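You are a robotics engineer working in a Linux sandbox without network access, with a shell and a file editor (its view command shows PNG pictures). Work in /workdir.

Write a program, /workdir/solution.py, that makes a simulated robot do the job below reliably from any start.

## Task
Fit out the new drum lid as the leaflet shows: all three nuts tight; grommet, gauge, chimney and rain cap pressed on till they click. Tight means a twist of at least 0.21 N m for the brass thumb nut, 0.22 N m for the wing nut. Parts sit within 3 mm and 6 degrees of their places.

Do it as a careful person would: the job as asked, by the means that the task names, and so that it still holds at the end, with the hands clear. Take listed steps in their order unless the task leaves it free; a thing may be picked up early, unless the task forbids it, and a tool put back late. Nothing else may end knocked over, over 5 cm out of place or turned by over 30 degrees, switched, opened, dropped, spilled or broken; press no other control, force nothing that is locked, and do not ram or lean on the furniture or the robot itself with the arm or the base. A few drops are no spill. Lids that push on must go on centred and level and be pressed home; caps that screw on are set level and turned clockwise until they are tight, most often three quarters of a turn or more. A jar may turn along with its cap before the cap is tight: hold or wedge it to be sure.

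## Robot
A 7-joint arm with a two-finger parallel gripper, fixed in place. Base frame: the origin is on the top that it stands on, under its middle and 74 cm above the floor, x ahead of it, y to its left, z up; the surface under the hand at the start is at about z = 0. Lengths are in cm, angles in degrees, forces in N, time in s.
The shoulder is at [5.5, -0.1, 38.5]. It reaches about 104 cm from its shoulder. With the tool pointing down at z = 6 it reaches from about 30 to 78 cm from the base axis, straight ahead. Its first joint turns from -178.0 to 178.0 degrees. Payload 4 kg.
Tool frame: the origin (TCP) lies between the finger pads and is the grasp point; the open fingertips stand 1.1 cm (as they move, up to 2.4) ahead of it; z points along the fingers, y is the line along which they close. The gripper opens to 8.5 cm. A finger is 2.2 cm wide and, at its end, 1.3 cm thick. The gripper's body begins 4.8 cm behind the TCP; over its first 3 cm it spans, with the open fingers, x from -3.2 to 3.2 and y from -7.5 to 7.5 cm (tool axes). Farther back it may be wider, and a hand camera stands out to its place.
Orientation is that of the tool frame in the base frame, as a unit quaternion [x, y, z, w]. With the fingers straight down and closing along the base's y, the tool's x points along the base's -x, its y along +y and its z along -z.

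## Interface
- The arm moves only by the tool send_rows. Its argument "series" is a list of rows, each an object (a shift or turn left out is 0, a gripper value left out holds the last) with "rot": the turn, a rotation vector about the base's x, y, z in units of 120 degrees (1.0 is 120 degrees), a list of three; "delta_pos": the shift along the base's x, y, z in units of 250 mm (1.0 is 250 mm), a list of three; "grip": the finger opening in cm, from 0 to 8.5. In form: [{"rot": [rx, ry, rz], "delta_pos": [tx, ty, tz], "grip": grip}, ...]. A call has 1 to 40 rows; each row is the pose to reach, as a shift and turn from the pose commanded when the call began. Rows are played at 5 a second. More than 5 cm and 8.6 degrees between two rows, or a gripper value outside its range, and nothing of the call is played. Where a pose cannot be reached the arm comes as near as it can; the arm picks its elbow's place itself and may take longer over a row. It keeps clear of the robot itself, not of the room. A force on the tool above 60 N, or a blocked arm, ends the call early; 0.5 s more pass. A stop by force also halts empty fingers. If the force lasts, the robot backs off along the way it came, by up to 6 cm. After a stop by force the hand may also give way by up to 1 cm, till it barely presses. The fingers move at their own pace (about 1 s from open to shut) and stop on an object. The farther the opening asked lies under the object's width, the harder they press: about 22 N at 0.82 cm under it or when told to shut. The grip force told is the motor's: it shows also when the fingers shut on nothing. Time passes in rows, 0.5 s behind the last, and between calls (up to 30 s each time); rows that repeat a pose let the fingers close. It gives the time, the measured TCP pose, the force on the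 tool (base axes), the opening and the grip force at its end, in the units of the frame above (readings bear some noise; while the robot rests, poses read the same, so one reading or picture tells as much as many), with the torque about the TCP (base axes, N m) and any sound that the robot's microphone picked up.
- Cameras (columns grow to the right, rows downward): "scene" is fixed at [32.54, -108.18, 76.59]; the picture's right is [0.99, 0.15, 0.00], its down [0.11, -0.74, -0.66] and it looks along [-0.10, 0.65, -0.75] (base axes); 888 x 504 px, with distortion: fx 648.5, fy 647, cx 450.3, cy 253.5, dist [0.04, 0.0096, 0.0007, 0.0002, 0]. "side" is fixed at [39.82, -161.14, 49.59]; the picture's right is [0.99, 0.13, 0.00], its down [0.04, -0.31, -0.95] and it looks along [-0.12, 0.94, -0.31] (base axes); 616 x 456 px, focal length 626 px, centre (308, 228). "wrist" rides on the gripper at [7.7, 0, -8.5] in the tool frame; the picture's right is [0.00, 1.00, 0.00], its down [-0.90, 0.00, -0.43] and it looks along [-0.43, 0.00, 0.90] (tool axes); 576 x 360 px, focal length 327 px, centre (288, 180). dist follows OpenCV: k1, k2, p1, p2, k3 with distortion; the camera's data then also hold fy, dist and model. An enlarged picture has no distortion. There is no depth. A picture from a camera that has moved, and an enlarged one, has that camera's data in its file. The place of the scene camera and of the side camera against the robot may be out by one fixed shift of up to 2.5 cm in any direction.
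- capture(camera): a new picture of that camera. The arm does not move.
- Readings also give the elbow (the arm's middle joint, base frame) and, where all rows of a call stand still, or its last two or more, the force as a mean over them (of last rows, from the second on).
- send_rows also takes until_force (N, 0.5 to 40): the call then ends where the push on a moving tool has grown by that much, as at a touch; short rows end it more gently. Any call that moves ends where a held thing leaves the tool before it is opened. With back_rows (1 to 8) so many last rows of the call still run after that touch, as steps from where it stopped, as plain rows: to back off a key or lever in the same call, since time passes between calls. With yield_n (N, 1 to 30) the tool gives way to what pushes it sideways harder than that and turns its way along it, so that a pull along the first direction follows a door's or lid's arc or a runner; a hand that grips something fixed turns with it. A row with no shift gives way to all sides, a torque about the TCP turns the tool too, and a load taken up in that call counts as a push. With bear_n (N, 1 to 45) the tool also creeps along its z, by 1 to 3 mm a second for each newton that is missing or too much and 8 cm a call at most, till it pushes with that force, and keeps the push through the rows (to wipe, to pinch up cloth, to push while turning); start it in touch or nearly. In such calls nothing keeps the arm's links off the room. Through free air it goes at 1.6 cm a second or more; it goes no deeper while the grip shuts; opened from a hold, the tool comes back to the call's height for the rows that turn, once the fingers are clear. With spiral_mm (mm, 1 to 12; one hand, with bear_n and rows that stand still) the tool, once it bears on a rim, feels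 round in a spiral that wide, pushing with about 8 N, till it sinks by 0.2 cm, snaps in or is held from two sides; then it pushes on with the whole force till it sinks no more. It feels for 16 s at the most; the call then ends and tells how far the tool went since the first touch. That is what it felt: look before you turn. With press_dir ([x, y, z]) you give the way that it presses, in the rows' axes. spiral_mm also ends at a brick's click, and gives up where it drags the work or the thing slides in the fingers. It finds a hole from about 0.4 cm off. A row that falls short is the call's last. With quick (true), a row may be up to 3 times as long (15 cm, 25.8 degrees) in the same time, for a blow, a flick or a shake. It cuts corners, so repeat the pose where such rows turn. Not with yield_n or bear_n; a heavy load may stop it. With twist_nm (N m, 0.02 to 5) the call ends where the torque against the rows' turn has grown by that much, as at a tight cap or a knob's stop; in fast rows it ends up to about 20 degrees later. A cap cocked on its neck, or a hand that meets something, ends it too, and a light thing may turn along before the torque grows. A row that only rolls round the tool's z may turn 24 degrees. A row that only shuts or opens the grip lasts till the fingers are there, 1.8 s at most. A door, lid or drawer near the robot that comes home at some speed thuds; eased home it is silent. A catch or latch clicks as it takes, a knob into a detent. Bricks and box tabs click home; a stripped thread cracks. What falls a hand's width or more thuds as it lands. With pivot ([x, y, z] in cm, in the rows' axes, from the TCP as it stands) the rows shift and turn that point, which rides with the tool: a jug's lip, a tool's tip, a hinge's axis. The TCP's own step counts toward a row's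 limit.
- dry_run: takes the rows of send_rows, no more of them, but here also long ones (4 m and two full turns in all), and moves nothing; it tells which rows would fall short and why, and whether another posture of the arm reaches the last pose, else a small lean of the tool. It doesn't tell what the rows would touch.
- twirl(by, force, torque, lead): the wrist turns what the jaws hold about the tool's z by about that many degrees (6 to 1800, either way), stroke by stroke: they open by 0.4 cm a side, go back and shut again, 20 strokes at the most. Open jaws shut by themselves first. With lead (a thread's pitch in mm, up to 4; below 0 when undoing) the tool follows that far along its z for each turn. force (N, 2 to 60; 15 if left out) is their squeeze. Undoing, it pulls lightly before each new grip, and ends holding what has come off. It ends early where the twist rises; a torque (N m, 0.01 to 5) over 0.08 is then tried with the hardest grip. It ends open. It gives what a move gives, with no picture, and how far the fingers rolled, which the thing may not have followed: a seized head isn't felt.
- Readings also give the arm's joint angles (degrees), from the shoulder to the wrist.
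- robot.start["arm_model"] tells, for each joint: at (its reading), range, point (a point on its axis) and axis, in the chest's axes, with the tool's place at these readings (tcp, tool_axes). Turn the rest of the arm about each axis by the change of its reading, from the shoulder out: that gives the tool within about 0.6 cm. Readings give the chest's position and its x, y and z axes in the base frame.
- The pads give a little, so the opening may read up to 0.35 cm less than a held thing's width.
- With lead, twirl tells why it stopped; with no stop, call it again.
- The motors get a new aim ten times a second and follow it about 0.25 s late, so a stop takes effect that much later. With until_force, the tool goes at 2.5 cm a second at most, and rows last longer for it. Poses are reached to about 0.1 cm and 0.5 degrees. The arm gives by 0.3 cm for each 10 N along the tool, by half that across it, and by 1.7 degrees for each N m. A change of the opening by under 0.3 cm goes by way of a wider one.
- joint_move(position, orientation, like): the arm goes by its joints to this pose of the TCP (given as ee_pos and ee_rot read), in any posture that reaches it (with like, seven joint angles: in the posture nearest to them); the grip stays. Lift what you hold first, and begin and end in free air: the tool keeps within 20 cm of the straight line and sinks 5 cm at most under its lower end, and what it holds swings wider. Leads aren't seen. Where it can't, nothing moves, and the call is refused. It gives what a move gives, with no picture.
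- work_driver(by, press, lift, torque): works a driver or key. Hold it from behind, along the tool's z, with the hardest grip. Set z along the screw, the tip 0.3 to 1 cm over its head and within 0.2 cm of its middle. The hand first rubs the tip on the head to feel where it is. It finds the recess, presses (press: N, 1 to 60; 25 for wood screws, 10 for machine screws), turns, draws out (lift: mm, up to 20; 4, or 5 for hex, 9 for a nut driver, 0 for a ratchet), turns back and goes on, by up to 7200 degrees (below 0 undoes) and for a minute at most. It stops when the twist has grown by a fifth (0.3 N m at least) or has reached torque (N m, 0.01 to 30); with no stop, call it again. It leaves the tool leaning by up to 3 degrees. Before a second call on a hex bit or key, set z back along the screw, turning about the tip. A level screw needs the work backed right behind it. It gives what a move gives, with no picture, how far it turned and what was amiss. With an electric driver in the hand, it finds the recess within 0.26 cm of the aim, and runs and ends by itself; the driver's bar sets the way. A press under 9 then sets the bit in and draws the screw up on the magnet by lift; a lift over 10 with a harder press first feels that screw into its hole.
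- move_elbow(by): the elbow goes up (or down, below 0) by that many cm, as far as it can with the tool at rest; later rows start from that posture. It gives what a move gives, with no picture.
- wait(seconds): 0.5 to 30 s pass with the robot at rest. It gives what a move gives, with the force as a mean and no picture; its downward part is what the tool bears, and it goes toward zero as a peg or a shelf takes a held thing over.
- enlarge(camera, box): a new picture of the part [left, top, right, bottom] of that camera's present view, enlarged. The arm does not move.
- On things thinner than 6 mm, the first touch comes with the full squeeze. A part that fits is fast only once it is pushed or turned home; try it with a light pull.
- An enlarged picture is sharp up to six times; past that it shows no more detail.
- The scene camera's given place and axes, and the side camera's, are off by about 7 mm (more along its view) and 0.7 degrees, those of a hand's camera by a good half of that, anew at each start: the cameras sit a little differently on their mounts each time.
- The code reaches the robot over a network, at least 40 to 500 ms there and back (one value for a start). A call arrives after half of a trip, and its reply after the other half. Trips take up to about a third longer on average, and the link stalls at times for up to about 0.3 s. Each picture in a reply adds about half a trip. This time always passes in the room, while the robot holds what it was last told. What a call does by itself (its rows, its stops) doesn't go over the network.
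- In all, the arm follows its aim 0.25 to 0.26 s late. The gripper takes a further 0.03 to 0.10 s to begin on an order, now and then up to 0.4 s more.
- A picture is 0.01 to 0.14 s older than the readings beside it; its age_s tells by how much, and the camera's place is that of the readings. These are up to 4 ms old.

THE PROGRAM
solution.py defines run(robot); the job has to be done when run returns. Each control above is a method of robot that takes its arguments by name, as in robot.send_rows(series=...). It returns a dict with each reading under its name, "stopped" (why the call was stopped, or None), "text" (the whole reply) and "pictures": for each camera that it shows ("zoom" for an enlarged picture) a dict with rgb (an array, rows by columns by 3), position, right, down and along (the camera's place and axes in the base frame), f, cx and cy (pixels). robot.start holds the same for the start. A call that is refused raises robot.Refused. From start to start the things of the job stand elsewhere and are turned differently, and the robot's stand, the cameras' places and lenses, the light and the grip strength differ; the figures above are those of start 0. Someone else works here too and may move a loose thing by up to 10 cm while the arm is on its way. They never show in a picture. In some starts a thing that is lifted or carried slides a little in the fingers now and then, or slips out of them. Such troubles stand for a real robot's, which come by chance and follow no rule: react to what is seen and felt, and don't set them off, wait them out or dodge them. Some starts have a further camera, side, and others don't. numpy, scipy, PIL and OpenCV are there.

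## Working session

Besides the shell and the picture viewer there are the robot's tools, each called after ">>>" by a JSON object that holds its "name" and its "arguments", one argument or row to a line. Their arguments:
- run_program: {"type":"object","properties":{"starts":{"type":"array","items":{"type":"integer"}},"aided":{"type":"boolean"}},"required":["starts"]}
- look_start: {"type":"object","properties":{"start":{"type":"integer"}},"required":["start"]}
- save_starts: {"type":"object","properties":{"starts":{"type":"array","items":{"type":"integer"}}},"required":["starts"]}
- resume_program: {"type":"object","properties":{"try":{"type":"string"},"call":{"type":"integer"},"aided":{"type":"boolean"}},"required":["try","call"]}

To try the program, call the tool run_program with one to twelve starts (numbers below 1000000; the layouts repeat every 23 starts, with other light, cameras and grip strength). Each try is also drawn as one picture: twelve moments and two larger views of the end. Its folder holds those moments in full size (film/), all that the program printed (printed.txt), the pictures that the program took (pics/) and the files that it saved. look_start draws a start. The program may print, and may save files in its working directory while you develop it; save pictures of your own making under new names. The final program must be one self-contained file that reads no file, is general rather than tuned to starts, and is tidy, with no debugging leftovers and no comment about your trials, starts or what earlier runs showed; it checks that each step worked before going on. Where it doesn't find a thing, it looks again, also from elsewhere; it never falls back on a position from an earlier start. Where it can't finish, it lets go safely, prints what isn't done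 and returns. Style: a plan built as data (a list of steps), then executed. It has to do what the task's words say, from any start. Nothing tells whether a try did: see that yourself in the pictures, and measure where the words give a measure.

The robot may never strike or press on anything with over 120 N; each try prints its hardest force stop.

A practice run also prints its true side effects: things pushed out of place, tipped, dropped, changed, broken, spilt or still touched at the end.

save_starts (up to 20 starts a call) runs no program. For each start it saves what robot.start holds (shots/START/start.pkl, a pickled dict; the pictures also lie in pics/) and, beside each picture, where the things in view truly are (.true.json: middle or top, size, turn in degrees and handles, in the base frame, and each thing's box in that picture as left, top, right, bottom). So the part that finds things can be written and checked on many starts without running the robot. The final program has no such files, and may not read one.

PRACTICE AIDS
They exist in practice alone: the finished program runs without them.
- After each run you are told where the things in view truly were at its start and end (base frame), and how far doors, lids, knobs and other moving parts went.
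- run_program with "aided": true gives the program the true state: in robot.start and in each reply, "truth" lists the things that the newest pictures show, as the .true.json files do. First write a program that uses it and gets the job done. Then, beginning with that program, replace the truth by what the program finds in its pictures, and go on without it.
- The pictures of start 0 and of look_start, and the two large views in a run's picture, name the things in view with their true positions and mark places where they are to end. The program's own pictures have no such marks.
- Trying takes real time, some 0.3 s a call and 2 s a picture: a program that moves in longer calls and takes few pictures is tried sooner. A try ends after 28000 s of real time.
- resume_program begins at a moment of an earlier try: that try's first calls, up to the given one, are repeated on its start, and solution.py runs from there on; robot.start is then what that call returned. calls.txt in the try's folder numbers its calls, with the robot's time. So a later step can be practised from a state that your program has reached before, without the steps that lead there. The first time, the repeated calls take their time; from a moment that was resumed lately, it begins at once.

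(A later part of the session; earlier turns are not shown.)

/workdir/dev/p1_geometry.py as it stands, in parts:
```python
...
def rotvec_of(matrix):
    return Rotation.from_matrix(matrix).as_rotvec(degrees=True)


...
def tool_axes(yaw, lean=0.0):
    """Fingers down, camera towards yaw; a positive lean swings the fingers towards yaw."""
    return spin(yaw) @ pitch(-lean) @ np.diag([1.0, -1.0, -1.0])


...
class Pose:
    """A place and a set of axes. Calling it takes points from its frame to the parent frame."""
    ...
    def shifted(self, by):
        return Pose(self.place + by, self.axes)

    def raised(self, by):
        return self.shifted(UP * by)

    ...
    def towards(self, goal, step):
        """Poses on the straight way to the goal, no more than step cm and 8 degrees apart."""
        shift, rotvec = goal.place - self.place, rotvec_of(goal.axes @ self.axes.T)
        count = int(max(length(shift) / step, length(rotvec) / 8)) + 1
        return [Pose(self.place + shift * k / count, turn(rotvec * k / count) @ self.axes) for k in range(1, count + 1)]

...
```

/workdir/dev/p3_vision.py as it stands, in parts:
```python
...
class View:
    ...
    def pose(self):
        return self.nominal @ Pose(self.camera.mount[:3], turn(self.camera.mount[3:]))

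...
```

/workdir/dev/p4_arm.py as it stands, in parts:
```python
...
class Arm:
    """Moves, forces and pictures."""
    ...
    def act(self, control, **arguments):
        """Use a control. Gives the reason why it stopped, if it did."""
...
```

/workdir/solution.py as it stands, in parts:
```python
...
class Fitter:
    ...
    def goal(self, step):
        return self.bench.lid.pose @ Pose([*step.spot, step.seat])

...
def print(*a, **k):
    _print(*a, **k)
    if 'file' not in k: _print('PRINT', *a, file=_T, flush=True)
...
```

>>> {"name": "run_program", "arguments": {
  "starts": [2,4,7],
  "aided": true
}}

```text
start 2: the program ran to its end; ended at 422 s after 194 calls; force stops 0; side effects: none; picture: runs/011_start2/film.png
truly, at the start (base frame, cm): new drum lid middle [14.6, -34.7, 5.0], turned -45.0 degrees; steel spacer middle [28.3, -53.7, 2.2], turned -45.0 degrees; steel spacer middle [31.8, -57.3, 2.2], turned -45.0 degrees; wooden handle bar middle [28.6, -63.3, 2.8], turned -45.0 degrees; damper disc middle [36.1, -49.5, 2.9], turned -45.0 degrees; copper washer middle [42.4, -55.9, 2.2], turned -45.0 degrees; brass thumb nut middle [36.4, -61.9, 1.8], turned -45.0 degrees; brass thumb nut middle [41.0, -66.5, 1.8], turned -45.0 degrees; wing nut middle [37.5, -72.1, 2.1], turned -45.0 degrees; chimney pipe middle [41.4, -42.8, 4.5], turned -45.0 degrees; red rain cap middle [47.4, -48.8, 3.0], turned -45.0 degrees; blue grommet middle [48.1, -60.8, 2.4], turned -45.0 degrees; pit gauge middle [53.7, -55.2, 4.5], turned -45.0 degrees; leaflet middle [37.5, -16.4, 13.3], turned -44.0 degrees
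truly, at the end (base frame, cm): new drum lid middle [14.6, -34.7, 5.0], turned -45.0 degrees; steel spacer middle [10.5, -30.7, 5.7], turned -53.0 degrees; steel spacer middle [18.7, -38.9, 5.7], turned -37.0 degrees; wooden handle bar middle [14.6, -34.8, 7.7], turned -45.0 degrees; damper disc middle [36.1, -49.5, 2.9], turned -45.0 degrees; copper washer middle [42.4, -55.9, 2.2], turned -45.0 degrees; brass thumb nut middle [10.5, -30.6, 9.8], turned -166.0 degrees; brass thumb nut middle [41.0, -66.5, 1.8], turned -45.0 degrees; wing nut middle [37.5, -72.1, 2.1], turned -45.0 degrees; chimney pipe middle [41.4, -42.8, 4.5], turned -45.0 degrees; red rain cap middle [47.4, -48.8, 3.0], turned -45.0 degrees; blue grommet middle [48.1, -60.8, 2.4], turned -45.0 degrees; pit gauge middle [53.7, -55.2, 4.5], turned -45.0 degrees; leaflet middle [37.5, -16.4, 13.3], turned -44.0 degrees; hardware board middle [39.2, -56.9, 2.8], turned -45.0 degrees
truly, parts that move: brown takeout box right front ear turns from 90 (shut) to 0 (open) degrees: -0 at the start, -0 to -0 on the way, -0 at the end; brown takeout box front wall turns from 90 (shut) to 0 (open) degrees: 0 at the start, 0 to 0 on the way, 0 at the end; brown takeout box left front ear turns from 90 (shut) to 0 (open) degrees: -0 at the start, -0 to -0 on the way, -0 at the end
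second spacer: the part is no longer where it was; trying again
Stopped: a pose was out of reach. Not done: tightening the first thumb nut, second thumb nut, tightening the second thumb nut, damper disc, washer, wing nut, tightening the wing nut, grommet, gauge, chimney, rain cap.
end t 421.6 calls 194 cpu 144

start 4: the program ran to its end; ended at 398 s after 166 calls; force stops 0; side effects: none; picture: runs/011_start4/film.png
truly, at the start (base frame, cm): new drum lid middle [14.8, -33.7, 5.0], turned -40.0 degrees; steel spacer middle [28.3, -53.7, 2.2], turned -45.0 degrees; steel spacer middle [31.8, -57.3, 2.2], turned -45.0 degrees; wooden handle bar middle [28.6, -63.3, 2.8], turned -45.0 degrees; damper disc middle [36.1, -49.5, 2.9], turned -45.0 degrees; copper washer middle [42.4, -55.9, 2.2], turned -45.0 degrees; brass thumb nut middle [36.4, -61.9, 1.8], turned -45.0 degrees; brass thumb nut middle [41.0, -66.5, 1.8], turned -45.0 degrees; wing nut middle [37.5, -72.1, 2.1], turned -45.0 degrees; chimney pipe middle [41.4, -42.8, 4.5], turned -45.0 degrees; red rain cap middle [47.4, -48.8, 3.0], turned -45.0 degrees; blue grommet middle [48.1, -60.8, 2.4], turned -45.0 degrees; pit gauge middle [53.7, -55.2, 4.5], turned -45.0 degrees; leaflet middle [46.3, -23.4, 13.3], turned -44.0 degrees
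truly, at the end (base frame, cm): new drum lid middle [14.9, -33.7, 5.0], turned -40.0 degrees; steel spacer middle [10.4, -30.0, 5.7], turned -40.0 degrees; steel spacer middle [19.4, -37.4, 5.7], turned -40.0 degrees; wooden handle bar middle [14.9, -33.7, 7.7], turned -40.0 degrees; damper disc middle [36.1, -49.5, 2.9], turned -45.0 degrees; copper washer middle [42.4, -55.9, 2.2], turned -45.0 degrees; brass thumb nut middle [10.4, -30.0, 9.8], turned 174.0 degrees; brass thumb nut middle [41.0, -66.5, 1.8], turned -45.0 degrees; wing nut middle [37.5, -72.1, 2.1], turned -45.0 degrees; chimney pipe middle [41.4, -42.8, 4.5], turned -45.0 degrees; red rain cap middle [47.4, -48.8, 3.0], turned -45.0 degrees; blue grommet middle [48.1, -60.8, 2.4], turned -45.0 degrees; pit gauge middle [53.7, -55.2, 4.5], turned -45.0 degrees; leaflet middle [46.3, -23.4, 13.3], turned -44.0 degrees; hardware board middle [39.2, -56.9, 2.8], turned -45.0 degrees
Stopped: a pose was out of reach. Not done: tightening the first thumb nut, second thumb nut, tightening the second thumb nut, damper disc, washer, wing nut, tightening the wing nut, grommet, gauge, chimney, rain cap.
end t 397.5 calls 166 cpu 118

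start 7: the program ran to its end; ended at 419 s after 170 calls; force stops 0; side effects: none; picture: runs/011_start7/film.png
truly, at the start (base frame, cm): new drum lid middle [15.5, -33.7, 5.0], turned -51.0 degrees; steel spacer middle [28.3, -53.7, 2.2], turned -45.0 degrees; steel spacer middle [31.8, -57.3, 2.2], turned -45.0 degrees; wooden handle bar middle [28.6, -63.3, 2.8], turned -45.0 degrees; damper disc middle [36.1, -49.5, 2.9], turned -45.0 degrees; copper washer middle [42.4, -55.9, 2.2], turned -45.0 degrees; brass thumb nut middle [36.4, -61.9, 1.8], turned -45.0 degrees; brass thumb nut middle [41.0, -66.5, 1.8], turned -45.0 degrees; wing nut middle [37.5, -72.1, 2.1], turned -45.0 degrees; chimney pipe middle [41.4, -42.8, 4.5], turned -45.0 degrees; red rain cap middle [47.4, -48.8, 3.0], turned -45.0 degrees; blue grommet middle [48.1, -60.8, 2.4], turned -45.0 degrees; pit gauge middle [53.7, -55.2, 4.5], turned -45.0 degrees
truly, at the end (base frame, cm): new drum lid middle [15.5, -33.7, 5.0], turned -51.0 degrees; steel spacer middle [11.8, -29.1, 5.7], turned -58.0 degrees; steel spacer middle [19.2, -38.1, 5.7], turned -50.0 degrees; wooden handle bar middle [15.5, -33.7, 7.7], turned -50.0 degrees; damper disc middle [36.1, -49.5, 2.9], turned -45.0 degrees; copper washer middle [42.4, -55.9, 2.2], turned -45.0 degrees; brass thumb nut middle [11.8, -29.2, 9.8], turned -138.0 degrees; brass thumb nut middle [41.0, -66.5, 1.8], turned -45.0 degrees; wing nut middle [37.5, -72.1, 2.1], turned -45.0 degrees; chimney pipe middle [41.4, -42.8, 4.5], turned -45.0 degrees; red rain cap middle [47.4, -48.8, 3.0], turned -45.0 degrees; blue grommet middle [48.1, -60.8, 2.4], turned -45.0 degrees; pit gauge middle [53.7, -55.2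, 4.5], turned -45.0 degrees; leaflet middle [44.7, -20.1, 13.3], turned -45.0 degrees; hardware board middle [39.2, -56.9, 2.8], turned -45.0 degrees
Stopped: a pose was out of reach. Not done: tightening the first thumb nut, second thumb nut, tightening the second thumb nut, damper disc, washer, wing nut, tightening the wing nut, grommet, gauge, chimney, rain cap.
end t 419.1 calls 170 cpu 122
```

```bash
cd /workdir/runs; grep -v '^    ' 011_start2/trace.txt | cut -c1-230 | sed -n '1,200p' | grep -v '^scan'
```

```text
refine new drum lid [1, 1, 0] q 0.50 moved [0.06 0.01 0.  ] [0.  0.  0.1] [ 15.1  -34.58   0.  ] tilt 0.0 yaw -44.9 | true-est [-0.5  -0.12  0.05] tilt 0 yaw -45.0
refine new drum lid [1, 1, 0.03] q 0.70 moved [-0.52 -0.24 -0.  ] [ 0.   0.  -0.4] [ 14.58 -34.83  -0.  ] tilt 0.0 yaw -45.3 | true-est [0.02 0.13 0.05] tilt 0 yaw -45.0
calibrate mount [ 0.59  0.   -0.32  0.12 -0.14  0.33] cast [0.96 1.   1.04] [1.5s]
pin_down cap 0.69 [ 47.4 -48.8   2.9] t0; 0.09 [ 35.5 -50.3   1.6] t0; | true-est [ 0.02 -0.    0.09] tilt 0 yaw -45.0 [1.6s]
pin_down handle 0.54 [ 28.5 -63.4   2.7] t5; 0.31 [ 33.1 -68.    2.3] t6; | true-est [0.07 0.05 0.15] tilt 0 yaw -45.0 [1.7s]
pin_down disc 0.64 [ 36.  -49.5   2.8] t0; 0.05 [ 17.8 -68.9   0.3] t0; | true-est [0.05 0.04 0.14] tilt 0 yaw -45.0 [1.7s]
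pin_down gauge 0.37 [ 53.9 -54.9   4.2] t6; 0.04 [ 19.8 -66.3   2.8] t0; | true-est [-0.22 -0.32  0.32] tilt 0 yaw -45.0 [1.4s]
pin_down grommet 0.82 [ 48.1 -60.9   2.4] t0; 0.13 [ 36.6 -62.    2.6] t0; | true-est [ 0.05  0.09 -0.05] tilt 0 yaw -45.0 [1.0s]
pin_down thumb 0.69 [ 41.  -66.5   2.1] t0; 0.67 [ 36.3 -61.9   2. ] t9; | true-est [ 0.02  0.05 -0.26] tilt 0 yaw -45.0 [1.1s]
pin_down thumb 0.67 [ 36.3 -61.9   2. ] t9; 0.10 [ 28.  -53.6   0.7] t17; | true-est [ 0.05 -0.01 -0.22] tilt 0 yaw -45.0 [1.1s]
pin_down washer 0.72 [ 42.4 -55.9   2. ] t0; | true-est [ 0.03 -0.02  0.24] tilt 0 yaw -45.0 [0.4s]
pin_down chimney 0.56 [ 41.3 -42.9   4.6] t0; 0.04 [ 19.8 -68.8   3.2] t0; | true-est [ 0.06  0.14 -0.07] tilt 0 yaw -45.0 [1.4s]
pin_down wing 0.54 [ 37.5 -72.2   2. ] t0; 0.48 [ 37.5 -72.2   2.1] t0; | true-est [0.04 0.09 0.1 ] tilt 0 yaw -45.0 [1.4s]
pin_down spacer 0.67 [ 31.8 -57.3   2.2] t0; 0.65 [ 28.2 -53.8   2.1] t0; | true-est [0.01 0.01 0.05] tilt 0 yaw -45.0 [1.0s]
pin_down spacer 0.65 [ 28.2 -53.8   2.1] t0; 0.06 [ 20.5 -67.7   1. ] t0; | true-est [0.06 0.05 0.13] tilt 0 yaw -45.0 [1.0s]
===== first spacer t 38.1 call 14
polish spacer q 0.69 [ 28.25 -53.84   0.96] tilt 0.0 yaw 0.0 | true-est [0.05 0.14 0.04] tilt 0 yaw -45.0 [0.3s]
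best lean -4 heading 285 w 1.8 hand [ 0.04 -0.15  3.45] cost 2.07 pick [60.21  0.69 49.6  -7.05] place [32.83  1.72 12.84  3.8 ] target tilt 0 yaw -0 [19.8s]
refine spacer [0.1, 0.1, 0.1] q 0.65 moved [-0.    0.01 -0.  ] [0. 0. 0.] [ 28.24 -53.83   0.95] tilt 0.0 yaw 0.0 | true-est [0.06 0.13 0.05] tilt 0 yaw -45.0
refine spacer [0.2, 0.2, 0.2] q 0.64 moved [-0.   -0.    0.01] [0. 0. 0.] [ 28.25 -53.84   0.97] tilt 0.0 yaw 0.0 | true-est [0.05 0.14 0.03] tilt 0 yaw -45.0
refine spacer [0.05, 0.03, 0.05] q 0.63 moved [-0.04 -0.03 -0.  ] [-0.24 -0.2  -0.  ] [ 10.57 -30.45  12.57] tilt 0.3 yaw -0.3 | true-est [0.03 0.15 0.03] tilt 0 yaw -53.0
check_hold held [0.21 0.04 3.48] [ 10.57 -30.45  12.57] tilt 0.3 yaw -0.3 | true-est [0.03 0.15 0.03] tilt 0 yaw -53.0 [1.5s]
refine new drum lid [0.4, 0.4, 0] q 0.69 moved [-0.02 -0.01 -0.  ] [ 0.    0.   -0.06] [ 14.56 -34.84  -0.  ] tilt 0.0 yaw -45.3 | true-est [0.04 0.14 0.05] tilt 0 yaw -45.0
sink left -0.00 [0.0s]
polish spacer q 0.78 [ 10.48 -30.78   4.4 ] tilt 0.0 yaw -0.4 | true-est [0.02 0.08 0.1 ] tilt 0 yaw -53.0 [0.4s]
===== second spacer t 135.1 call 45
polish spacer q 0.71 [ 31.77 -57.36   1.  ] tilt 0.0 yaw 0.0 | true-est [ 0.03  0.06 -0.  ] tilt 0 yaw -45.0 [0.3s]
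best lean 0 heading 0 w 1.8 hand [0.   0.   3.45] cost 1.80 pick [62.55  0.   49.93 65.46] place [40.52  0.   20.33 71.21] target tilt 0 yaw -0 [17.6s]
refine spacer [0.1, 0.1, 0.1] q 0.01 moved [ 0. -0.  0.] [0. 0. 0.] [ 31.77 -57.36   1.  ] tilt 0.0 yaw 0.0 | true-est [ 9.13 -2.34 -0.  ] tilt 0 yaw -44.0
PRINT second spacer: the part is no longer where it was; trying again
polish spacer q 0.02 [ 31.7  -57.35   0.99] tilt 0.0 yaw 0.0 | true-est [ 9.2  -2.35  0.01] tilt 0 yaw -44.0 [0.3s]
pin_down spacer 0.03 [ 29.2 -59.7   1.6] t68; 0.03 [ 29.  -59.3   1. ] t65; 0.02 [ 29.  -59.1   0.9] t68; | true-est [11.69  0.01  0.58] tilt 0 yaw -44.0 [1.7s]
pin_down spacer 0.62 [ 40.9 -59.7   2.1] t0; 0.62 [ 40.9 -59.7   2.1] t0; 0.61 [ 40.9 -59.7   2.1] t0; | true-est [-0.02  0.04  0.07] tilt 0 yaw -44.0 [2.1s]
polish spacer q 0.67 [ 40.94 -59.73   0.96] tilt 0.0 yaw -51.9 | true-est [-0.04  0.03  0.04] tilt 0 yaw -44.0 [0.3s]
best lean 0 heading 345 w 1.8 hand [0.   0.   3.45] cost 1.80 pick [68.9   0.   63.65 -7.59] place [40.52  0.   20.33 11.21] target tilt 0 yaw -45 [9.7s]
refine spacer [0.1, 0.1, 0.1] q 0.67 moved [-0.04 -0.01 -0.02] [0. 0. 0.] [ 40.89 -59.74   0.94] tilt 0.0 yaw -51.9 | true-est [0.01 0.04 0.06] tilt 0 yaw -44.0
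refine spacer [0.2, 0.2, 0.2] q 0.54 moved [-0.02  0.   -0.02] [0. 0. 0.] [ 40.92 -59.73   0.94] tilt 0.0 yaw -51.9 | true-est [-0.02  0.03  0.06] tilt 0 yaw -44.0
refine spacer [0.05, 0.03, 0.05] q 0.60 moved [-0.03 -0.05  0.03] [ 0.01 -0.23 -0.  ] [ 18.4  -39.11  12.23] tilt 0.2 yaw -45.5 | true-est [-0.    0.12  0.07] tilt 1 yaw -38.0
check_hold held [-0.03  0.05  3.42] [ 18.4  -39.11  12.23] tilt 0.2 yaw -45.5 | true-est [-0.    0.12  0.07] tilt 1 yaw -38.0 [1.4s]
refine new drum lid [0.4, 0.4, 0] q 0.69 moved [ 0.01 -0.04  0.  ] [0.   0.   0.06] [ 14.57 -34.87  -0.  ] tilt 0.0 yaw -45.3 | true-est [0.03 0.17 0.05] tilt 0 yaw -45.0
sink left -0.06 [0.0s]
polish spacer q 0.74 [ 18.72 -38.94   4.41] tilt 0.0 yaw -45.0 | true-est [-0.02  0.04  0.09] tilt 0 yaw -37.0 [0.4s]
===== handle bar t 239.4 call 90
polish handle q 0.66 [ 28.63 -63.38   1.94] tilt 0.0 yaw 134.9 | true-est [-0.03  0.08  0.06] tilt 0 yaw -45.0 [0.4s]
best lean 0 heading 180 w 2.6 hand [0.   0.   2.56] cost 0.00 pick [66.93  0.   58.88 24.96] place [35.49  0.   15.49 30.41] target tilt 0 yaw 135 [0.3s]
refine handle [0.1, 0.1, 0.1] q 0.65 moved [-0.05  0.03 -0.09] [0. 0. 0.] [ 28.58 -63.35   1.85] tilt 0.0 yaw 134.9 | true-est [0.02 0.05 0.15] tilt 0 yaw -45.0
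refine handle [0.2, 0.2, 0.2] q 0.58 moved [-0.01  0.01 -0.03] [ 0.   -0.   -0.05] [ 28.62 -63.37   1.91] tilt 0.0 yaw 134.9 | true-est [-0.02  0.07  0.09] tilt 0 yaw -45.0
refine handle [0.05, 0.03, 0.05] q 0.76 moved [-0.09 -0.03 -0.08] [0.61 0.45 0.07] [ 14.4  -35.05  12.16] tilt 0.7 yaw 134.7 | true-est [-0.    0.06  0.14] tilt 0 yaw -45.0
check_hold held [-0.03  0.09  2.68] [ 14.4  -35.05  12.16] tilt 0.7 yaw 134.7 | true-est [-0.    0.06  0.14] tilt 0 yaw -45.0 [1.4s]
refine new drum lid [0.4, 0.4, 0] q 0.88 moved [0.01 0.01 0.  ] [ 0.    0.   -0.04] [ 14.59 -34.86  -0.  ] tilt 0.0 yaw -45.3 | true-est [0.01 0.16 0.05] tilt 0 yaw -45.0
sink left 2.82 [0.0s]
refine handle [0.05, 0.03, 0.05] q 0.74 moved [-0.02  0.02 -0.04] [ 0.07  0.07 -0.03] [ 14.64 -34.98  12.33] tilt 0.2 yaw 134.7 | true-est [0.06 0.09 0.17] tilt 1 yaw -45.0
check_hold held [-0.06  0.09  2.72] [ 14.64 -34.98  12.33] tilt 0.2 yaw 134.7 | true-est [0.06 0.09 0.17] tilt 1 yaw -45.0 [1.7s]
refine new drum lid [0.4, 0.4, 0] q 0.84 moved [0.02 0.   0.  ] [0.   0.   0.01] [ 14.61 -34.86  -0.  ] tilt 0.0 yaw -45.3 | true-est [-0.01  0.16  0.05] tilt 0 yaw -45.0
sink left -0.19 [0.0s]
pin_down handle 0.83 [ 14.6 -34.9   7.6] t0; 0.83 [ 14.6 -34.9   7.6] t0; 0.40 [ 14.2 -35.2   8.3] t92; | true-est [0.07 0.09 0.09] tilt 0 yaw -45.0 [2.5s]
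polish handle q 0.81 [ 14.64 -34.89   6.8 ] tilt 0.0 yaw 134.6 | true-est [0.06 0.09 0.1 ] tilt 0 yaw -45.0 [0.4s]
===== first thumb nut t 323.2 call 135
polish thumb q 0.56 [ 36.39 -61.96   1.03] tilt 0.0 yaw -0.0 | true-est [0.01 0.06 0.02] tilt 0 yaw -45.0 [0.3s]
best lean 0 heading 285 w 2.85 hand [0.   0.   2.69] cost 0.00 pick [ 68.72   0.    62.6  -11.45] place [30.79  0.   11.76  5.82] target tilt 0 yaw -0 [2.5s]
refine thumb [0.1, 0.1, 0.1] q 0.58 moved [ 0.03 -0.15  0.21] [0. 0. 0.] [ 36.41 -62.11   1.24] tilt 0.0 yaw -0.0 | true-est [-0.01  0.21 -0.19] tilt 0 yaw -45.0
refine thumb [0.2, 0.2, 0.2] q 0.48 moved [ 0.   -0.01  0.02] [0. 0. 0.] [ 36.39 -61.98   1.05] tilt 0.0 yaw -0.0 | true-est [0.01 0.08 0.  ] tilt 0 yaw -45.0
refine thumb [0.05, 0.03, 0.05] q 0.68 moved [-0.07  0.06  0.07] [0.35 0.05 0.  ] [ 10.38 -30.7   12.6 ] tilt 0.3 yaw -0.1 | true-est [ 0.02  0.2  -0.05] tilt 1 yaw -53.0
check_hold held [-0.14  0.06  2.68] [ 10.38 -30.7   12.6 ] tilt 0.3 yaw -0.1 | true-est [ 0.02  0.2  -0.05] tilt 1 yaw -53.0 [1.5s]
refine new drum lid [0.4, 0.4, 0] q 0.66 moved [-0.08  0.    0.  ] [ 0.    0.   -0.02] [ 14.53 -34.86  -0.  ] tilt 0.0 yaw -45.3 | true-est [0.07 0.16 0.05] tilt 0 yaw -45.0
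sink left 0.79 [0.0s]
polish thumb q 0.59 [ 10.49 -30.69   9.33] tilt 0.0 yaw -0.6 | true-est [ 0.01  0.09 -0.08] tilt 0 yaw -54.0 [0.3s]
===== tightening the first thumb nut t 369.0 call 164
refine new drum lid [0.4, 0.4, 0] q 0.55 moved [0.04 0.03 0.  ] [ 0.    0.   -0.07] [ 14.57 -34.83  -0.  ] tilt 0.0 yaw -45.4 | true-est [0.03 0.13 0.05] tilt 0 yaw -45.0
PRINT Stopped: a pose was out of reach. Not done: tightening the first thumb nut, second thumb nut, tightening the second thumb nut, damper disc, washer, wing nut, tightening the wing nut, grommet, gauge, chimney, rain cap.
PRINT end t 421.6 calls 194 cpu 144
```

```bash
cd /workdir/runs; awk '/===== first spacer/,/===== second spacer/' 011_start4/trace.txt | grep '^    ' | cut -c5-200; echo; tail -32 011_start4/trace.txt | cut -c1-220
```

```text
15 send 11 t 73.1 [32.19, -51.82, 13.92] F [0.01, 0.38, -0.56] [-0.01, 0.01, 0.01] g 8.5 0.0 [-56, 47, 11, 89, -14, 34, 7]  
16 picture 7 zoom
17 send 7 t 75.6 [23.91, -55.19, 13.72] F [-0.12, -0.07, -0.29] [0.02, -0.03, -0.03] g 8.5 0.0 [-67, 48, 9, 89, -14, 35, 16]  
18 picture 8 zoom
19 send 10 t 98.4 [28.32, -53.94, 7.97] F [0.03, -0.07, 0.06] [0.01, -0.01, 0.01] g 3.24 0.0 [-60, 61, 16, 71, -19, 55, -9]  
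20 picture 9 zoom
21 send 8 until=5.0 t 101.3 [28.14, -53.98, 5.02] F [0.1, 0.4, 0.3] [0.02, -0.01, 0.03] g 3.24 0.0 [-61, 63, 16, 71, -20, 52, -8]  
22 send 7 until=2.5 t 103.5 [28.19, -53.84, 4.42] F [-0.3, -0.4, -0.4] [-0.02, 0.03, 0.05] g 3.24 0.0 [-61, 64, 15, 71, -20, 51, -8]  
23 send 2 t 104.6 [28.18, -53.89, 4.33] F [0.2, -0.4, -0.5] [0.01, 0.01, 0.0] g 3.24 0.1 [-61, 64, 16, 70, -20, 52, -9]  
24 send 2 t 105.8 [28.19, -53.87, 4.37] F [-0.7, -0.7, -0.4] [0.02, 0.01, -0.01] g 3.24 0.1 [-61, 64, 16, 71, -20, 51, -8]  
25 send 2 t 107.3 [28.2, -53.88, 4.38] F [0.19, 0.19, -0.08] [-0.04, 0.04, -0.01] g 1.83 27.6 [-61, 64, 16, 71, -20, 51, -8]  
26 send 9 until=12.0 t 109.8 [28.21, -53.79, 8.05] F [0.1, -0.5, -0.6] [-0.01, 0.03, -0.02] g 1.83 27.7 [-60, 60, 16, 71, -19, 54, -9]  
27 send 14 t 113.4 [10.24, -30.28, 15.82] F [-0.27, 0.3, -0.37] [-0.02, 0.02, 0.0] g 1.83 27.8 [-71, 29, 15, 128, -15, 29, 13]  
28 picture 10 zoom
29 picture 11 wrist
30 send 4 t 117.3 [10.4, -30.09, 13.65] F [-0.3, -0.1, 0.6] [0.01, 0.0, 0.02] g 1.83 27.8 [-73, 32, 12, 130, -17, 24, 15]  
31 send 2 t 118.4 [10.38, -30.25, 13.65] F [-0.6, 0.7, -0.1] [0.02, -0.02, 0.0] g 1.83 27.4 [-72, 32, 13, 129, -16, 25, 14]  
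32 send 2 t 119.5 [10.42, -30.11, 13.64] F [0.2, 0.3, -1.0] [-0.03, -0.01, -0.01] g 1.83 27.7 [-72, 32, 13, 129, -17, 24, 14]  
33 send 3 t 120.9 [10.41, -30.11, 13.63] F [-0.22, -0.03, -0.44] [-0.02, 0.0, -0.01] g 1.83 27.7 [-72, 32, 13, 129, -17, 24, 14]  
34 send 13 until=4.0 t 124.2 [10.34, -30.11, 12.48] F [0.1, -0.6, -0.7] [0.01, 0.04, 0.03] g 1.83 28.5 [-73, 34, 12, 130, -18, 22, 15]  
35 send 15 until=4.0 t 128.0 [10.44, -30.08, 8.43] F [-0.2, -0.8, -0.3] [0.02, 0.0, 0.02] g 1.83 27.8 [-76, 41, 8, 130, -20, 14, 17]  
36 send 10 until=4.0 t 130.2 [10.45, -30.12, 7.87] F [0.1, -0.6, 0.5] [-0.01, 0.03, -0.03] g 1.83 27.7 [-76, 42, 7, 130, -20, 13, 17]  stopped in row 7: the force on the tool changed by
37 send 3 t 131.6 [10.45, -30.21, 7.87] F [0.18, -0.45, -0.03] [0.0, 0.0, 0.0] g 1.83 28.1 [-76, 42, 7, 130, -20, 13, 17]  
38 send 4 until=4.0 t 132.9 [10.44, -30.18, 7.87] F [-0.7, -0.3, 0.4] [0.02, 0.02, 0.0] g 1.83 28.1 [-76, 42, 7, 130, -20, 13, 17]  stopped in row 3: the force on the tool changed by
39 send 2 t 134.3 [10.45, -30.19, 7.87] F [0.11, -0.05, 0.14] [-0.01, 0.02, 0.0] g 3.2 0.1 [-76, 42, 7, 130, -20, 13, 17]  
40 send 4 t 135.8 [10.37, -30.19, 9.96] F [0.1, 0.1, -0.1] [-0.01, -0.03, 0.0] g 3.2 0.1 [-75, 38, 9, 130, -19, 17, 17]  
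41 send 1 t 137.1 [10.35, -30.23, 10.44] F [-0.4, -0.2, 0.0] [-0.03, 0.0, -0.02] g 3.2 0.0 [-74, 37, 10, 130, -19, 18, 16]  
42 send 6 t 139.0 [14.93, -29.99, 17.23] F [0.31, 0.18, 0.29] [0.06, -0.03, -0.01] g 8.5 0.0 [-62, 23, 14, 135, -17, 18, 10]  
43 picture 12 zoom
44 send 7 t 141.5 [6.03, -31.48, 17.34] F [-0.07, -0.02, -0.08] [-0.01, 0.04, 0.03] g 8.5 0.0 [-82, 23, 11, 134, -16, 19, 26]  
45 picture 13 zoom

===== tightening the first thumb nut t 343.2 call 138
    139 send 5 t 345.9 [10.42, -30.75, 19.98] F [0.21, 0.1, -0.33] [-0.01, 0.01, 0.01] g 8.5 0.0 [-68, 19, 18, 133, -14, 25, 16]  
    140 picture 37 wrist
refine new drum lid [0.4, 0.4, 0] q 0.57 moved [-0.04  0.07  0.  ] [ 0.    0.   -0.03] [ 14.82 -33.67  -0.  ] tilt 0.0 yaw -39.5 | true-est [ 0.08 -0.03  0.05] tilt 0 yaw -40.0
    141 send 13 t 350.0 [10.43, -30.09, 14.87] F [0.15, 0.06, 0.01] [-0.01, -0.02, -0.04] g 3.97 0.1 [-82, 28, 0, 132, 1, 19, 59]  
    142 send 13 until=4.0 t 353.4 [10.21, -29.94, 11.19] F [0.0, -0.7, -0.1] [0.03, -0.01, -0.01] g 3.92 0.2 [-82, 35, 0, 134, 1, 11, 59]  
    143 send 2 t 354.5 [10.31, -29.98, 11.3] F [0.2, 0.0, 0.1] [-0.01, 0.0, -0.01] g 3.96 0.1 [-82, 35, 0, 134, 1, 12, 59]  
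    144 send 2 t 356.0 [10.33, -29.98, 11.3] F [0.65, 0.1, 0.06] [-0.04, 0.0, 0.0] g 2.84 27.8 [-83, 35, -1, 134, 1, 11, 59]  
    145 send 2 t 357.2 [10.33, -29.98, 11.3] F [0.4, 0.2, 3.8] [-0.02, 0.02, -0.02] g 2.84 28.4 [-83, 35, -1, 134, 1, 11, 59]  
    146 send 8 twist=0.12 t 359.6 [10.42, -29.98, 11.28] F [2.6, -0.6, -0.4] [0.05, -0.03, 0.02] g 2.84 28.3 [-58, 38, 33, 135, -62, 23, -26]  
    147 send 2 t 360.9 [10.32, -29.98, 11.25] F [0.37, 0.06, 0.13] [0.02, -0.02, 0.0] g 3.94 0.0 [-59, 38, 33, 135, -62, 23, -25]  
    148 send 9 t 363.8 [10.37, -30.02, 11.22] F [-1.2, 0.4, 0.8] [0.03, 0.01, 0.02] g 3.96 0.0 [-88, 35, -7, 134, 17, 11, 74]  
    149 send 9 t 366.4 [10.37, -29.91, 11.4] F [0.1, 0.1, -0.2] [-0.02, -0.01, 0.01] g 3.96 0.1 [-97, 37, -20, 133, 45, 16, 110]  
    150 send 2 t 367.5 [10.36, -30.05, 11.25] F [0.0, -0.5, -0.7] [0.01, 0.01, 0.04] g 3.96 0.0 [-96, 37, -19, 133, 45, 17, 110]  
    151 send 2 t 368.7 [10.34, -29.94, 11.36] F [-0.1, 0.4, -0.1] [0.02, 0.0, 0.01] g 3.96 0.0 [-97, 37, -20, 133, 45, 16, 110]  
    152 send 2 t 370.2 [10.42, -29.94, 11.37] F [1.63, -0.19, 0.04] [0.02, -0.03, -0.02] g 2.8 27.1 [-97, 37, -20, 133, 45, 16, 110]  
    153 send 2 t 371.3 [10.42, -29.94, 11.37] F [3.7, 0.7, 4.6] [0.01, -0.09, 0.01] g 2.8 27.6 [-97, 37, -20, 133, 45, 16, 110]  
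    154 send 9 twist=0.12 t 373.9 [10.37, -30.03, 11.24] F [2.2, -2.8, 3.7] [0.05, 0.04, 0.0] g 2.69 27.9 [-74, 35, 11, 134, -32, 13, 8]  
    155 send 2 t 375.7 [10.37, -30.03, 11.24] F [0.08, -0.18, 0.05] [-0.01, 0.01, 0.0] g 4.02 0.0 [-74, 35, 11, 134, -32, 13, 8]  
    156 send 9 t 378.3 [10.29, -29.87, 11.24] F [0.9, 0.2, -1.7] [-0.04, -0.02, 0.04] g 4.02 0.1 [-98, 37, -21, 134, 49, 15, 107]  
    157 send 11 t 381.2 [10.39, -30.1, 11.3] F [0.2, -0.1, 0.2] [-0.01, 0.03, 0.0] g 4.02 0.1 [-111, 43, -41, 132, 66, 29, 166]  
    158 send 2 t 382.4 [10.39, -30.0, 11.3] F [-0.7, -0.8, 0.0] [0.02, 0.0, 0.01] g 4.02 0.0 [-111, 43, -40, 133, 68, 28, 165]  
    159 send 2 t 383.6 [10.41, -29.91, 11.3] F [0.0, 0.7, -0.4] [-0.02, 0.01, 0.0] g 4.02 0.1 [-111, 43, -41, 132, 67, 29, 166]  
    160 send 2 t 385.1 [10.33, -29.92, 11.3] F [-0.37, -1.0, -0.02] [0.01, 0.02, -0.03] g 2.83 27.5 [-111, 43, -41, 132, 67, 29, 166]  
    161 send 2 t 386.3 [10.33, -29.92, 11.3] F [-0.3, 0.0, 1.7] [-0.06, 0.01, -0.03] g 2.83 27.6 [-111, 43, -41, 132, 67, 29, 166]  
    162 send 9 twist=0.12 t 389.0 [10.38, -29.98, 11.2] F [2.2, 0.3, 0.1] [0.02, -0.09, 0.05] g 2.67 27.4 [-79, 35, 4, 134, -10, 12, 63]  
    163 send 2 t 390.3 [10.28, -29.97, 11.19] F [0.45, 0.02, 0.17] [-0.01, 0.0, -0.01] g 3.91 0.0 [-79, 35, 4, 134, -10, 12, 63]  
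    164 send 9 t 393.0 [10.25, -29.9, 11.1] F [-0.3, -1.1, 0.4] [-0.02, 0.03, 0.01] g 3.91 0.0 [-110, 43, -40, 132, 66, 29, 166]  
    165 send 11 t 395.9 [10.4, -29.95, 11.21] F [-1.1, -0.5, 0.5] [0.0, -0.02, -0.01] g 3.91 0.1 [-123, 106, -112, 132, 88, 117, 175]   out of reach, approached as far as the arm can
PRINT Stopped: a pose was out of reach. Not done: tightening the first thumb nut, second thumb nut, tightening the second thumb nut, damper disc, washer, wing nut, tightening the wing nut, grommet, gauge, chimney, rain c
    166 send 4 t 397.5 [10.39, -29.93, 19.27] F [0.6, 0.6, 0.9] [0.01, -0.01, 0.01] g 3.91 0.1 [-124, 89, -115, 129, 73, 109, 175]  
PRINT end t 397.5 calls 166 cpu 118
```

```bash
cd /workdir/dev; cat p1_geometry.py p2_shapes.py p3_vision.py p4_arm.py > ../solution.py; cat >> ../solution.py <<'E'
def run(robot):
    np.set_printoptions(suppress=True, precision=2)
    a=Arm(robot); f=open('trace.txt','w'); rng=np.random.default_rng(0)
    cmd=a.pose
    def go(goal,step=3,hold=1,tag='',**k):
        nonlocal cmd
        P=cmd.towards(goal,step)+[goal]*hold
        rows=[{"delta_pos":((p.place-cmd.place)/25).tolist(),"rot":(rotvec_of(p.axes@cmd.axes.T)/120).tolist()} for p in P]
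        a.act('send_rows',series=rows,**k); cmd=goal
        print(tag,len(rows),'err',a.pose.place-goal.place,rotvec_of(a.pose.axes@goal.axes.T),a.state['t'],file=f,flush=True)
    for p in ([11,-30,19],[19,-38,19]):
        g=Pose(p,tool_axes(-65)); go(g,tag='far')
        for i in range(3): go(g,tag=' still')
        for i in range(3):
            g=g.shifted([*rng.uniform(-.3,.3,2),-1.0]); go(g,1,tag='short')
            go(g,tag=' still')
        for d in ([.1,0,0],[.1,0,0],[-.1,0,0],[0,.1,0],[0,-.1,0],[0,-.05,0],[0,0,.1]):
            g=g.shifted(np.array(d)); go(g,tag=f'tiny {d}')
        for i in range(3):
            g=g.raised(-.5); go(g,.1,tag='creep',until_force=4)
        g=g.raised(2); go(g,1,hold=5,tag='long hold')
        g=g.raised(-2); go(g,1,hold=5,tag='long hold')
        g=g.raised(2); go(g,1,hold=5,tag='long hold')
    print(a.state['text'],file=f)
E
```

```text
(no output)
```

>>> {"name": "run_program", "arguments": {
  "starts": [4],
  "aided": true
}}

```text
start 4: the program ran to its end; ended at 71 s after 46 calls; force stops 0; side effects: none; picture: runs/012_start4/film.png
truly, at the start (base frame, cm): new drum lid middle [14.8, -33.7, 5.0], turned -40.0 degrees; steel spacer middle [28.3, -53.7, 2.2], turned -45.0 degrees; steel spacer middle [31.8, -57.3, 2.2], turned -45.0 degrees; wooden handle bar middle [28.6, -63.3, 2.8], turned -45.0 degrees; damper disc middle [36.1, -49.5, 2.9], turned -45.0 degrees; copper washer middle [42.4, -55.9, 2.2], turned -45.0 degrees; brass thumb nut middle [36.4, -61.9, 1.8], turned -45.0 degrees; brass thumb nut middle [41.0, -66.5, 1.8], turned -45.0 degrees; wing nut middle [37.5, -72.1, 2.1], turned -45.0 degrees; chimney pipe middle [41.4, -42.8, 4.5], turned -45.0 degrees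; red rain cap middle [47.4, -48.8, 3.0], turned -45.0 degrees; blue grommet middle [48.1, -60.8, 2.4], turned -45.0 degrees; pit gauge middle [53.7, -55.2, 4.5], turned -45.0 degrees; leaflet middle [46.3, -23.4, 13.3], turned -44.0 degrees
truly, at the end (base frame, cm): new drum lid middle [14.8, -33.7, 5.0], turned -40.0 degrees; steel spacer middle [28.3, -53.7, 2.2], turned -45.0 degrees; steel spacer middle [31.8, -57.3, 2.2], turned -45.0 degrees; wooden handle bar middle [28.6, -63.3, 2.8], turned -45.0 degrees; damper disc middle [36.1, -49.5, 2.9], turned -45.0 degrees; copper washer middle [42.4, -55.9, 2.2], turned -45.0 degrees; brass thumb nut middle [36.4, -61.9, 1.8], turned -45.0 degrees; brass thumb nut middle [41.0, -66.5, 1.8], turned -45.0 degrees; wing nut middle [37.5, -72.1, 2.1], turned -45.0 degrees; chimney pipe middle [41.4, -42.8, 4.5], turned -45.0 degrees; red rain cap middle [47.4, -48.8, 3.0], turned -45.0 degrees; blue grommet middle [48.1, -60.8, 2.4], turned -45.0 degrees; pit gauge middle [53.7, -55.2, 4.5], turned -45.0 degrees; leaflet middle [46.3, -23.4, 13.3], turned -44.0 degrees; hardware board middle [39.2, -56.9, 2.8], turned -45.0 degrees
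```

```bash
cd /workdir/runs; cat 012_start4/trace.txt | cut -c1-150 | head -50
```

```text
far 16 err [-0.05  0.25  0.07] [-0.12 -0.19 -0.09] 4.0
 still 2 err [-0.05  0.24  0.07] [-0.12 -0.19 -0.25] 5.1
 still 2 err [-0.05  0.25  0.07] [-0.12 -0.19 -0.25] 6.2
 still 2 err [-0.05  0.24  0.07] [-0.12 -0.19 -0.25] 7.4
short 3 err [-0.08  0.03  0.05] [-0.12 -0.19 -0.25] 8.7
 still 2 err [-0.09  0.03  0.05] [-0.12 -0.19 -0.25] 9.9
short 3 err [-0.09  0.01  0.04] [-0.12 -0.19 -0.25] 11.2
 still 2 err [-0.07 -0.01  0.06] [-0.12 -0.19 -0.25] 12.3
short 3 err [-0.05 -0.01 -0.1 ] [-0.12 -0.19 -0.25] 13.7
 still 2 err [-0.04 -0.01 -0.09] [-0.12 -0.19 -0.25] 14.8
tiny [0.1, 0, 0] 2 err [-0.02 -0.01  0.05] [-0.12 -0.19 -0.25] 16.0
tiny [0.1, 0, 0] 2 err [-0.05 -0.02  0.  ] [-0.12 -0.19 -0.25] 17.1
tiny [-0.1, 0, 0] 2 err [-0.05  0.    0.  ] [-0.12 -0.19 -0.25] 18.3
tiny [0, 0.1, 0] 2 err [-0.03 -0.01  0.02] [-0.12 -0.19 -0.25] 19.4
tiny [0, -0.1, 0] 2 err [-0.05 -0.01 -0.1 ] [-0.12 -0.19 -0.25] 20.6
tiny [0, -0.05, 0] 2 err [-0.07 -0.06 -0.08] [-0.12 -0.19 -0.25] 21.7
tiny [0, 0, 0.1] 2 err [-0.05 -0.06 -0.1 ] [-0.12 -0.19 -0.25] 22.9
creep 7 err [-0.04  0.01 -0.06] [-0.12 -0.19 -0.25] 25.0
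creep 7 err [0.02 0.   0.03] [-0.12 -0.19 -0.25] 27.2
creep 7 err [0.03 0.01 0.01] [-0.12 -0.19 -0.25] 29.3
long hold 8 err [ 0.01  0.02 -0.03] [-0.12 -0.19 -0.25] 31.7
long hold 8 err [-0.12  0.04 -0.02] [-0.12 -0.19 -0.25] 34.1
long hold 8 err [-0.07  0.1   0.01] [-0.12 -0.19 -0.25] 36.4
far 5 err [ 0.15  0.1  -0.04] [-0.16 -0.04 -0.25] 38.2
 still 2 err [ 0.13  0.1  -0.01] [-0.12 -0.19 -0.25] 39.3
 still 2 err [ 0.13  0.1  -0.02] [-0.12 -0.19 -0.25] 40.5
 still 2 err [ 0.13  0.1  -0.01] [-0.12 -0.19 -0.25] 41.6
short 3 err [ 0.04 -0.04 -0.01] [-0.12 -0.19 -0.25] 42.9
 still 2 err [ 0.05 -0.04  0.01] [-0.12 -0.19 -0.25] 44.0
short 3 err [ 0.04  0.   -0.04] [-0.12 -0.19 -0.25] 45.4
 still 2 err [ 0.04  0.   -0.06] [-0.12 -0.19 -0.25] 46.5
short 3 err [ 0.1  -0.   -0.05] [-0.12 -0.19 -0.25] 48.0
 still 2 err [ 0.1  -0.   -0.02] [-0.12 -0.19 -0.25] 49.1
tiny [0.1, 0, 0] 2 err [ 0.    0.01 -0.03] [-0.12 -0.19 -0.25] 50.3
tiny [0.1, 0, 0] 2 err [ 0.01 -0.   -0.05] [-0.12 -0.19 -0.25] 51.4
tiny [-0.1, 0, 0] 2 err [-0.02  0.02  0.06] [-0.12 -0.19 -0.25] 52.6
tiny [0, 0.1, 0] 2 err [ 0.    0.03 -0.07] [-0.12 -0.19 -0.25] 53.7
tiny [0, -0.1, 0] 2 err [-0.02  0.01 -0.04] [-0.12 -0.19 -0.25] 54.9
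tiny [0, -0.05, 0] 2 err [-0.01  0.06 -0.03] [-0.12 -0.19 -0.25] 56.0
tiny [0, 0, 0.1] 2 err [ 0.07 -0.04 -0.05] [-0.12 -0.19 -0.25] 57.1
creep 7 err [ 0.08 -0.01 -0.03] [-0.12 -0.19 -0.25] 59.3
creep 7 err [-0.04  0.05 -0.06] [-0.12 -0.19 -0.25] 61.4
creep 7 err [-0.01 -0.    0.02] [-0.12 -0.19 -0.25] 63.5
long hold 8 err [ 0.04  0.02 -0.04] [-0.12 -0.19 -0.25] 65.9
long hold 8 err [ 0.05 -0.01  0.06] [-0.12 -0.19 -0.25] 68.2
long hold 8 err [-0.03 -0.06  0.05] [-0.12 -0.19 -0.25] 70.6
t: 70.6
ee_pos: [19.35, -38.01, 16.65]
ee_rot: [0.842, -0.539, 0.002, 0.0]
ft_force: [-0.1, -0.2, 0.7]
```

```bash
cd /workdir/runs; grep -h -o "stopped[^\"]*" -r */calls.txt | sed 's/row [0-9]*/row N/' | sort | uniq -c | sort -rn | head; head -5 011_start4/calls.txt | cut -c1-300; grep -rh "commanded pose" */printed.txt | sed 's/.*stopped/stopped/; s/row [0-9]*/row N/' | cut -c1-260| sort | uniq -c | sort -rn | head -5; for s in 4 7; do grep -E '^(sink|check_hold|=====|PRINT|refine new)' 011_start$s/trace.txt | cut -c1-190; done
```

```text
1 13.5 s send_rows
2 13.7 s capture
3 18.6 s send_rows
4 18.8 s capture
5 22.9 s send_rows
      9 stopped in row N': "the force on the tool changed by as much as was asked; the commanded pose now lies on the row's line, as far along as the tool got"}
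      1 stopped in row N: the force on the tool changed by as much as was asked; the commanded pose now lies on the ro F [1.2, 0.7, -0.6] [-0.01, 0.03, 0.0] g 5.55 25.9 t 512.7 {}
      1 stopped in row N: the force on the tool changed by as much as was asked; the commanded pose now lies on the ro F [0.8, 1.2, -0.7] [0.07, 0.0, 0.02] g 4.43 26.5 t 478.7 {}
      1 stopped in row N: the force on the tool changed by as much as was asked; the commanded pose now lies on the ro F [0.5, 0.8, 0.8] [-0.01, -0.02, 0.0] g 2.61 27.2 t 384.2 {}
      1 stopped in row N: the force on the tool changed by as much as was asked; the commanded pose now lies on the ro F [-0.9, -0.3, -0.1] [0.01, 0.0, 0.0] g 7.38 26.0 t 319.4 {}
refine new drum lid [1, 1, 0] q 0.44 moved [0.   0.01 0.  ] [ 0.    0.   -0.44] [ 14.63 -33.97   0.  ] tilt 0.0 yaw -39.4 | true-est [0.17 0.27 0.05] tilt 0 yaw -40.0
refine new drum lid [1, 1, 0.03] q 0.75 moved [ 0.15  0.25 -0.  ] [0.   0.   0.08] [ 14.78 -33.72  -0.  ] tilt 0.0 yaw -39.4 | true-est [0.02 0.02 0.05] tilt 0 yaw -40.0
===== first spacer t 39.8 call 14
check_hold held [0.1  0.03 3.4 ] [ 10.19 -30.12  12.42] tilt 0.2 yaw 5.4 | true-est [0.01 0.03 0.08] tilt 0 yaw -40.0 [1.4s]
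refine new drum lid [0.4, 0.4, 0] q 0.69 moved [-0.    0.01 -0.  ] [ 0.    0.   -0.07] [ 14.78 -33.71  -0.  ] tilt 0.0 yaw -39.4 | true-est [0.02 0.01 0.05] tilt 0 yaw -40.0
sink left -0.02 [0.0s]
===== second spacer t 141.5 call 45
check_hold held [-0.1   0.02  3.41] [ 19.2  -37.39  12.39] tilt 0.2 yaw 5.7 | true-est [ 0.11 -0.01  0.01] tilt 0 yaw -39.0 [1.4s]
refine new drum lid [0.4, 0.4, 0] q 0.70 moved [-0.01 -0.04  0.  ] [0.  0.  0.1] [ 14.77 -33.75  -0.  ] tilt 0.0 yaw -39.3 | true-est [0.03 0.05 0.05] tilt 0 yaw -40.0
sink left -0.06 [0.0s]
===== handle bar t 216.1 call 76
check_hold held [-0.06  0.05  2.59] [ 14.75 -33.84  12.08] tilt 0.8 yaw 141.0 | true-est [ 0.15 -0.05  0.12] tilt 0 yaw -39.0 [1.4s]
refine new drum lid [0.4, 0.4, 0] q 0.80 moved [0.02 0.03 0.  ] [ 0.    0.   -0.04] [ 14.79 -33.72  -0.  ] tilt 0.0 yaw -39.4 | true-est [0.01 0.02 0.05] tilt 0 yaw -40.0
sink left -0.15 [0.0s]
===== first thumb nut t 288.2 call 109
check_hold held [-0.04 -0.    2.72] [ 10.35 -29.97  12.44] tilt 0.4 yaw 5.6 | true-est [ 0.05  0.08 -0.09] tilt 1 yaw -31.0 [1.9s]
refine new drum lid [0.4, 0.4, 0] q 0.61 moved [ 0.06 -0.01  0.  ] [ 0.    0.   -0.13] [ 14.86 -33.74  -0.  ] tilt 0.0 yaw -39.5 | true-est [-0.06  0.04  0.05] tilt 0 yaw -40.0
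sink left 0.82 [0.0s]
===== tightening the first thumb nut t 343.2 call 138
refine new drum lid [0.4, 0.4, 0] q 0.57 moved [-0.04  0.07  0.  ] [ 0.    0.   -0.03] [ 14.82 -33.67  -0.  ] tilt 0.0 yaw -39.5 | true-est [ 0.08 -0.03  0.05] tilt 0 yaw -40.0
PRINT Stopped: a pose was out of reach. Not done: tightening the first thumb nut, second thumb nut, tightening the second thumb nut, damper disc, washer, wing nut, tightening the wing nut, g
PRINT end t 397.5 calls 166 cpu 118
refine new drum lid [1, 1, 0] q 0.37 moved [ 0.    0.06 -0.  ] [0.   0.   0.24] [ 16.06 -33.65  -0.  ] tilt 0.0 yaw -50.8 | true-est [-0.56 -0.05  0.05] tilt 0 yaw -51.0
refine new drum lid [1, 1, 0.03] q 0.76 moved [-0.55 -0.05 -0.01] [0.   0.   0.03] [ 15.51 -33.71  -0.01] tilt 0.0 yaw -50.7 | true-est [-0.01  0.01  0.06] tilt 0 yaw -51.0
===== first spacer t 41.7 call 14
check_hold held [0.2 0.  3.5] [ 11.85 -29.32  12.26] tilt 0.4 yaw -5.8 | true-est [-0.05  0.13 -0.06] tilt 1 yaw -58.0 [1.5s]
refine new drum lid [0.4, 0.4, 0] q 0.63 moved [-0.05 -0.03  0.  ] [ 0.   0.  -0.1] [ 15.46 -33.73  -0.01] tilt 0.0 yaw -50.8 | true-est [0.04 0.03 0.06] tilt 0 yaw -51.0
sink left 0.07 [0.0s]
===== second spacer t 144.6 call 43
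check_hold held [0.11 0.07 3.46] [ 19.08 -38.3   12.37] tilt 0.4 yaw -5.8 | true-est [-0.07  0.    0.03] tilt 0 yaw -51.0 [1.8s]
refine new drum lid [0.4, 0.4, 0] q 0.72 moved [0.06 0.   0.  ] [0.  0.  0.1] [ 15.52 -33.73  -0.01] tilt 0.0 yaw -50.7 | true-est [-0.02  0.03  0.06] tilt 0 yaw -51.0
sink left 0.02 [0.0s]
===== handle bar t 221.5 call 74
check_hold held [-0.09  0.01  2.6 ] [ 15.37 -33.71  12.35] tilt 0.9 yaw 129.4 | true-est [0.02 0.02 0.15] tilt 0 yaw -50.0 [1.5s]
refine new drum lid [0.4, 0.4, 0] q 0.79 moved [-0.02  0.02  0.  ] [ 0.    0.   -0.02] [ 15.49 -33.71  -0.01] tilt 0.0 yaw -50.8 | true-est [0.01 0.01 0.06] tilt 0 yaw -51.0
sink left -0.14 [0.0s]
===== first thumb nut t 301.8 call 109
check_hold held [-0.03  0.01  2.68] [ 11.86 -29.12  12.28] tilt 0.2 yaw -5.8 | true-est [ 0.04  0.02 -0.03] tilt 1 yaw -58.0 [1.5s]
refine new drum lid [0.4, 0.4, 0] q 0.64 moved [-0.05  0.02  0.  ] [ 0.    0.   -0.04] [ 15.45 -33.69  -0.01] tilt 0.0 yaw -50.8 | true-est [ 0.05 -0.01  0.06] tilt 0 yaw -51.0
sink left 0.76 [0.0s]
===== tightening the first thumb nut t 360.5 call 141
refine new drum lid [0.4, 0.4, 0] q 0.58 moved [-0. -0. -0.] [0.   0.   0.05] [ 15.45 -33.69  -0.01] tilt 0.0 yaw -50.8 | true-est [ 0.05 -0.01  0.06] tilt 0 yaw -51.0
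PRINT Stopped: a pose was out of reach. Not done: tightening the first thumb nut, second thumb nut, tightening the second thumb nut, damper disc, washer, wing nut, tightening the wing nut, g
PRINT end t 419.1 calls 170 cpu 122
```

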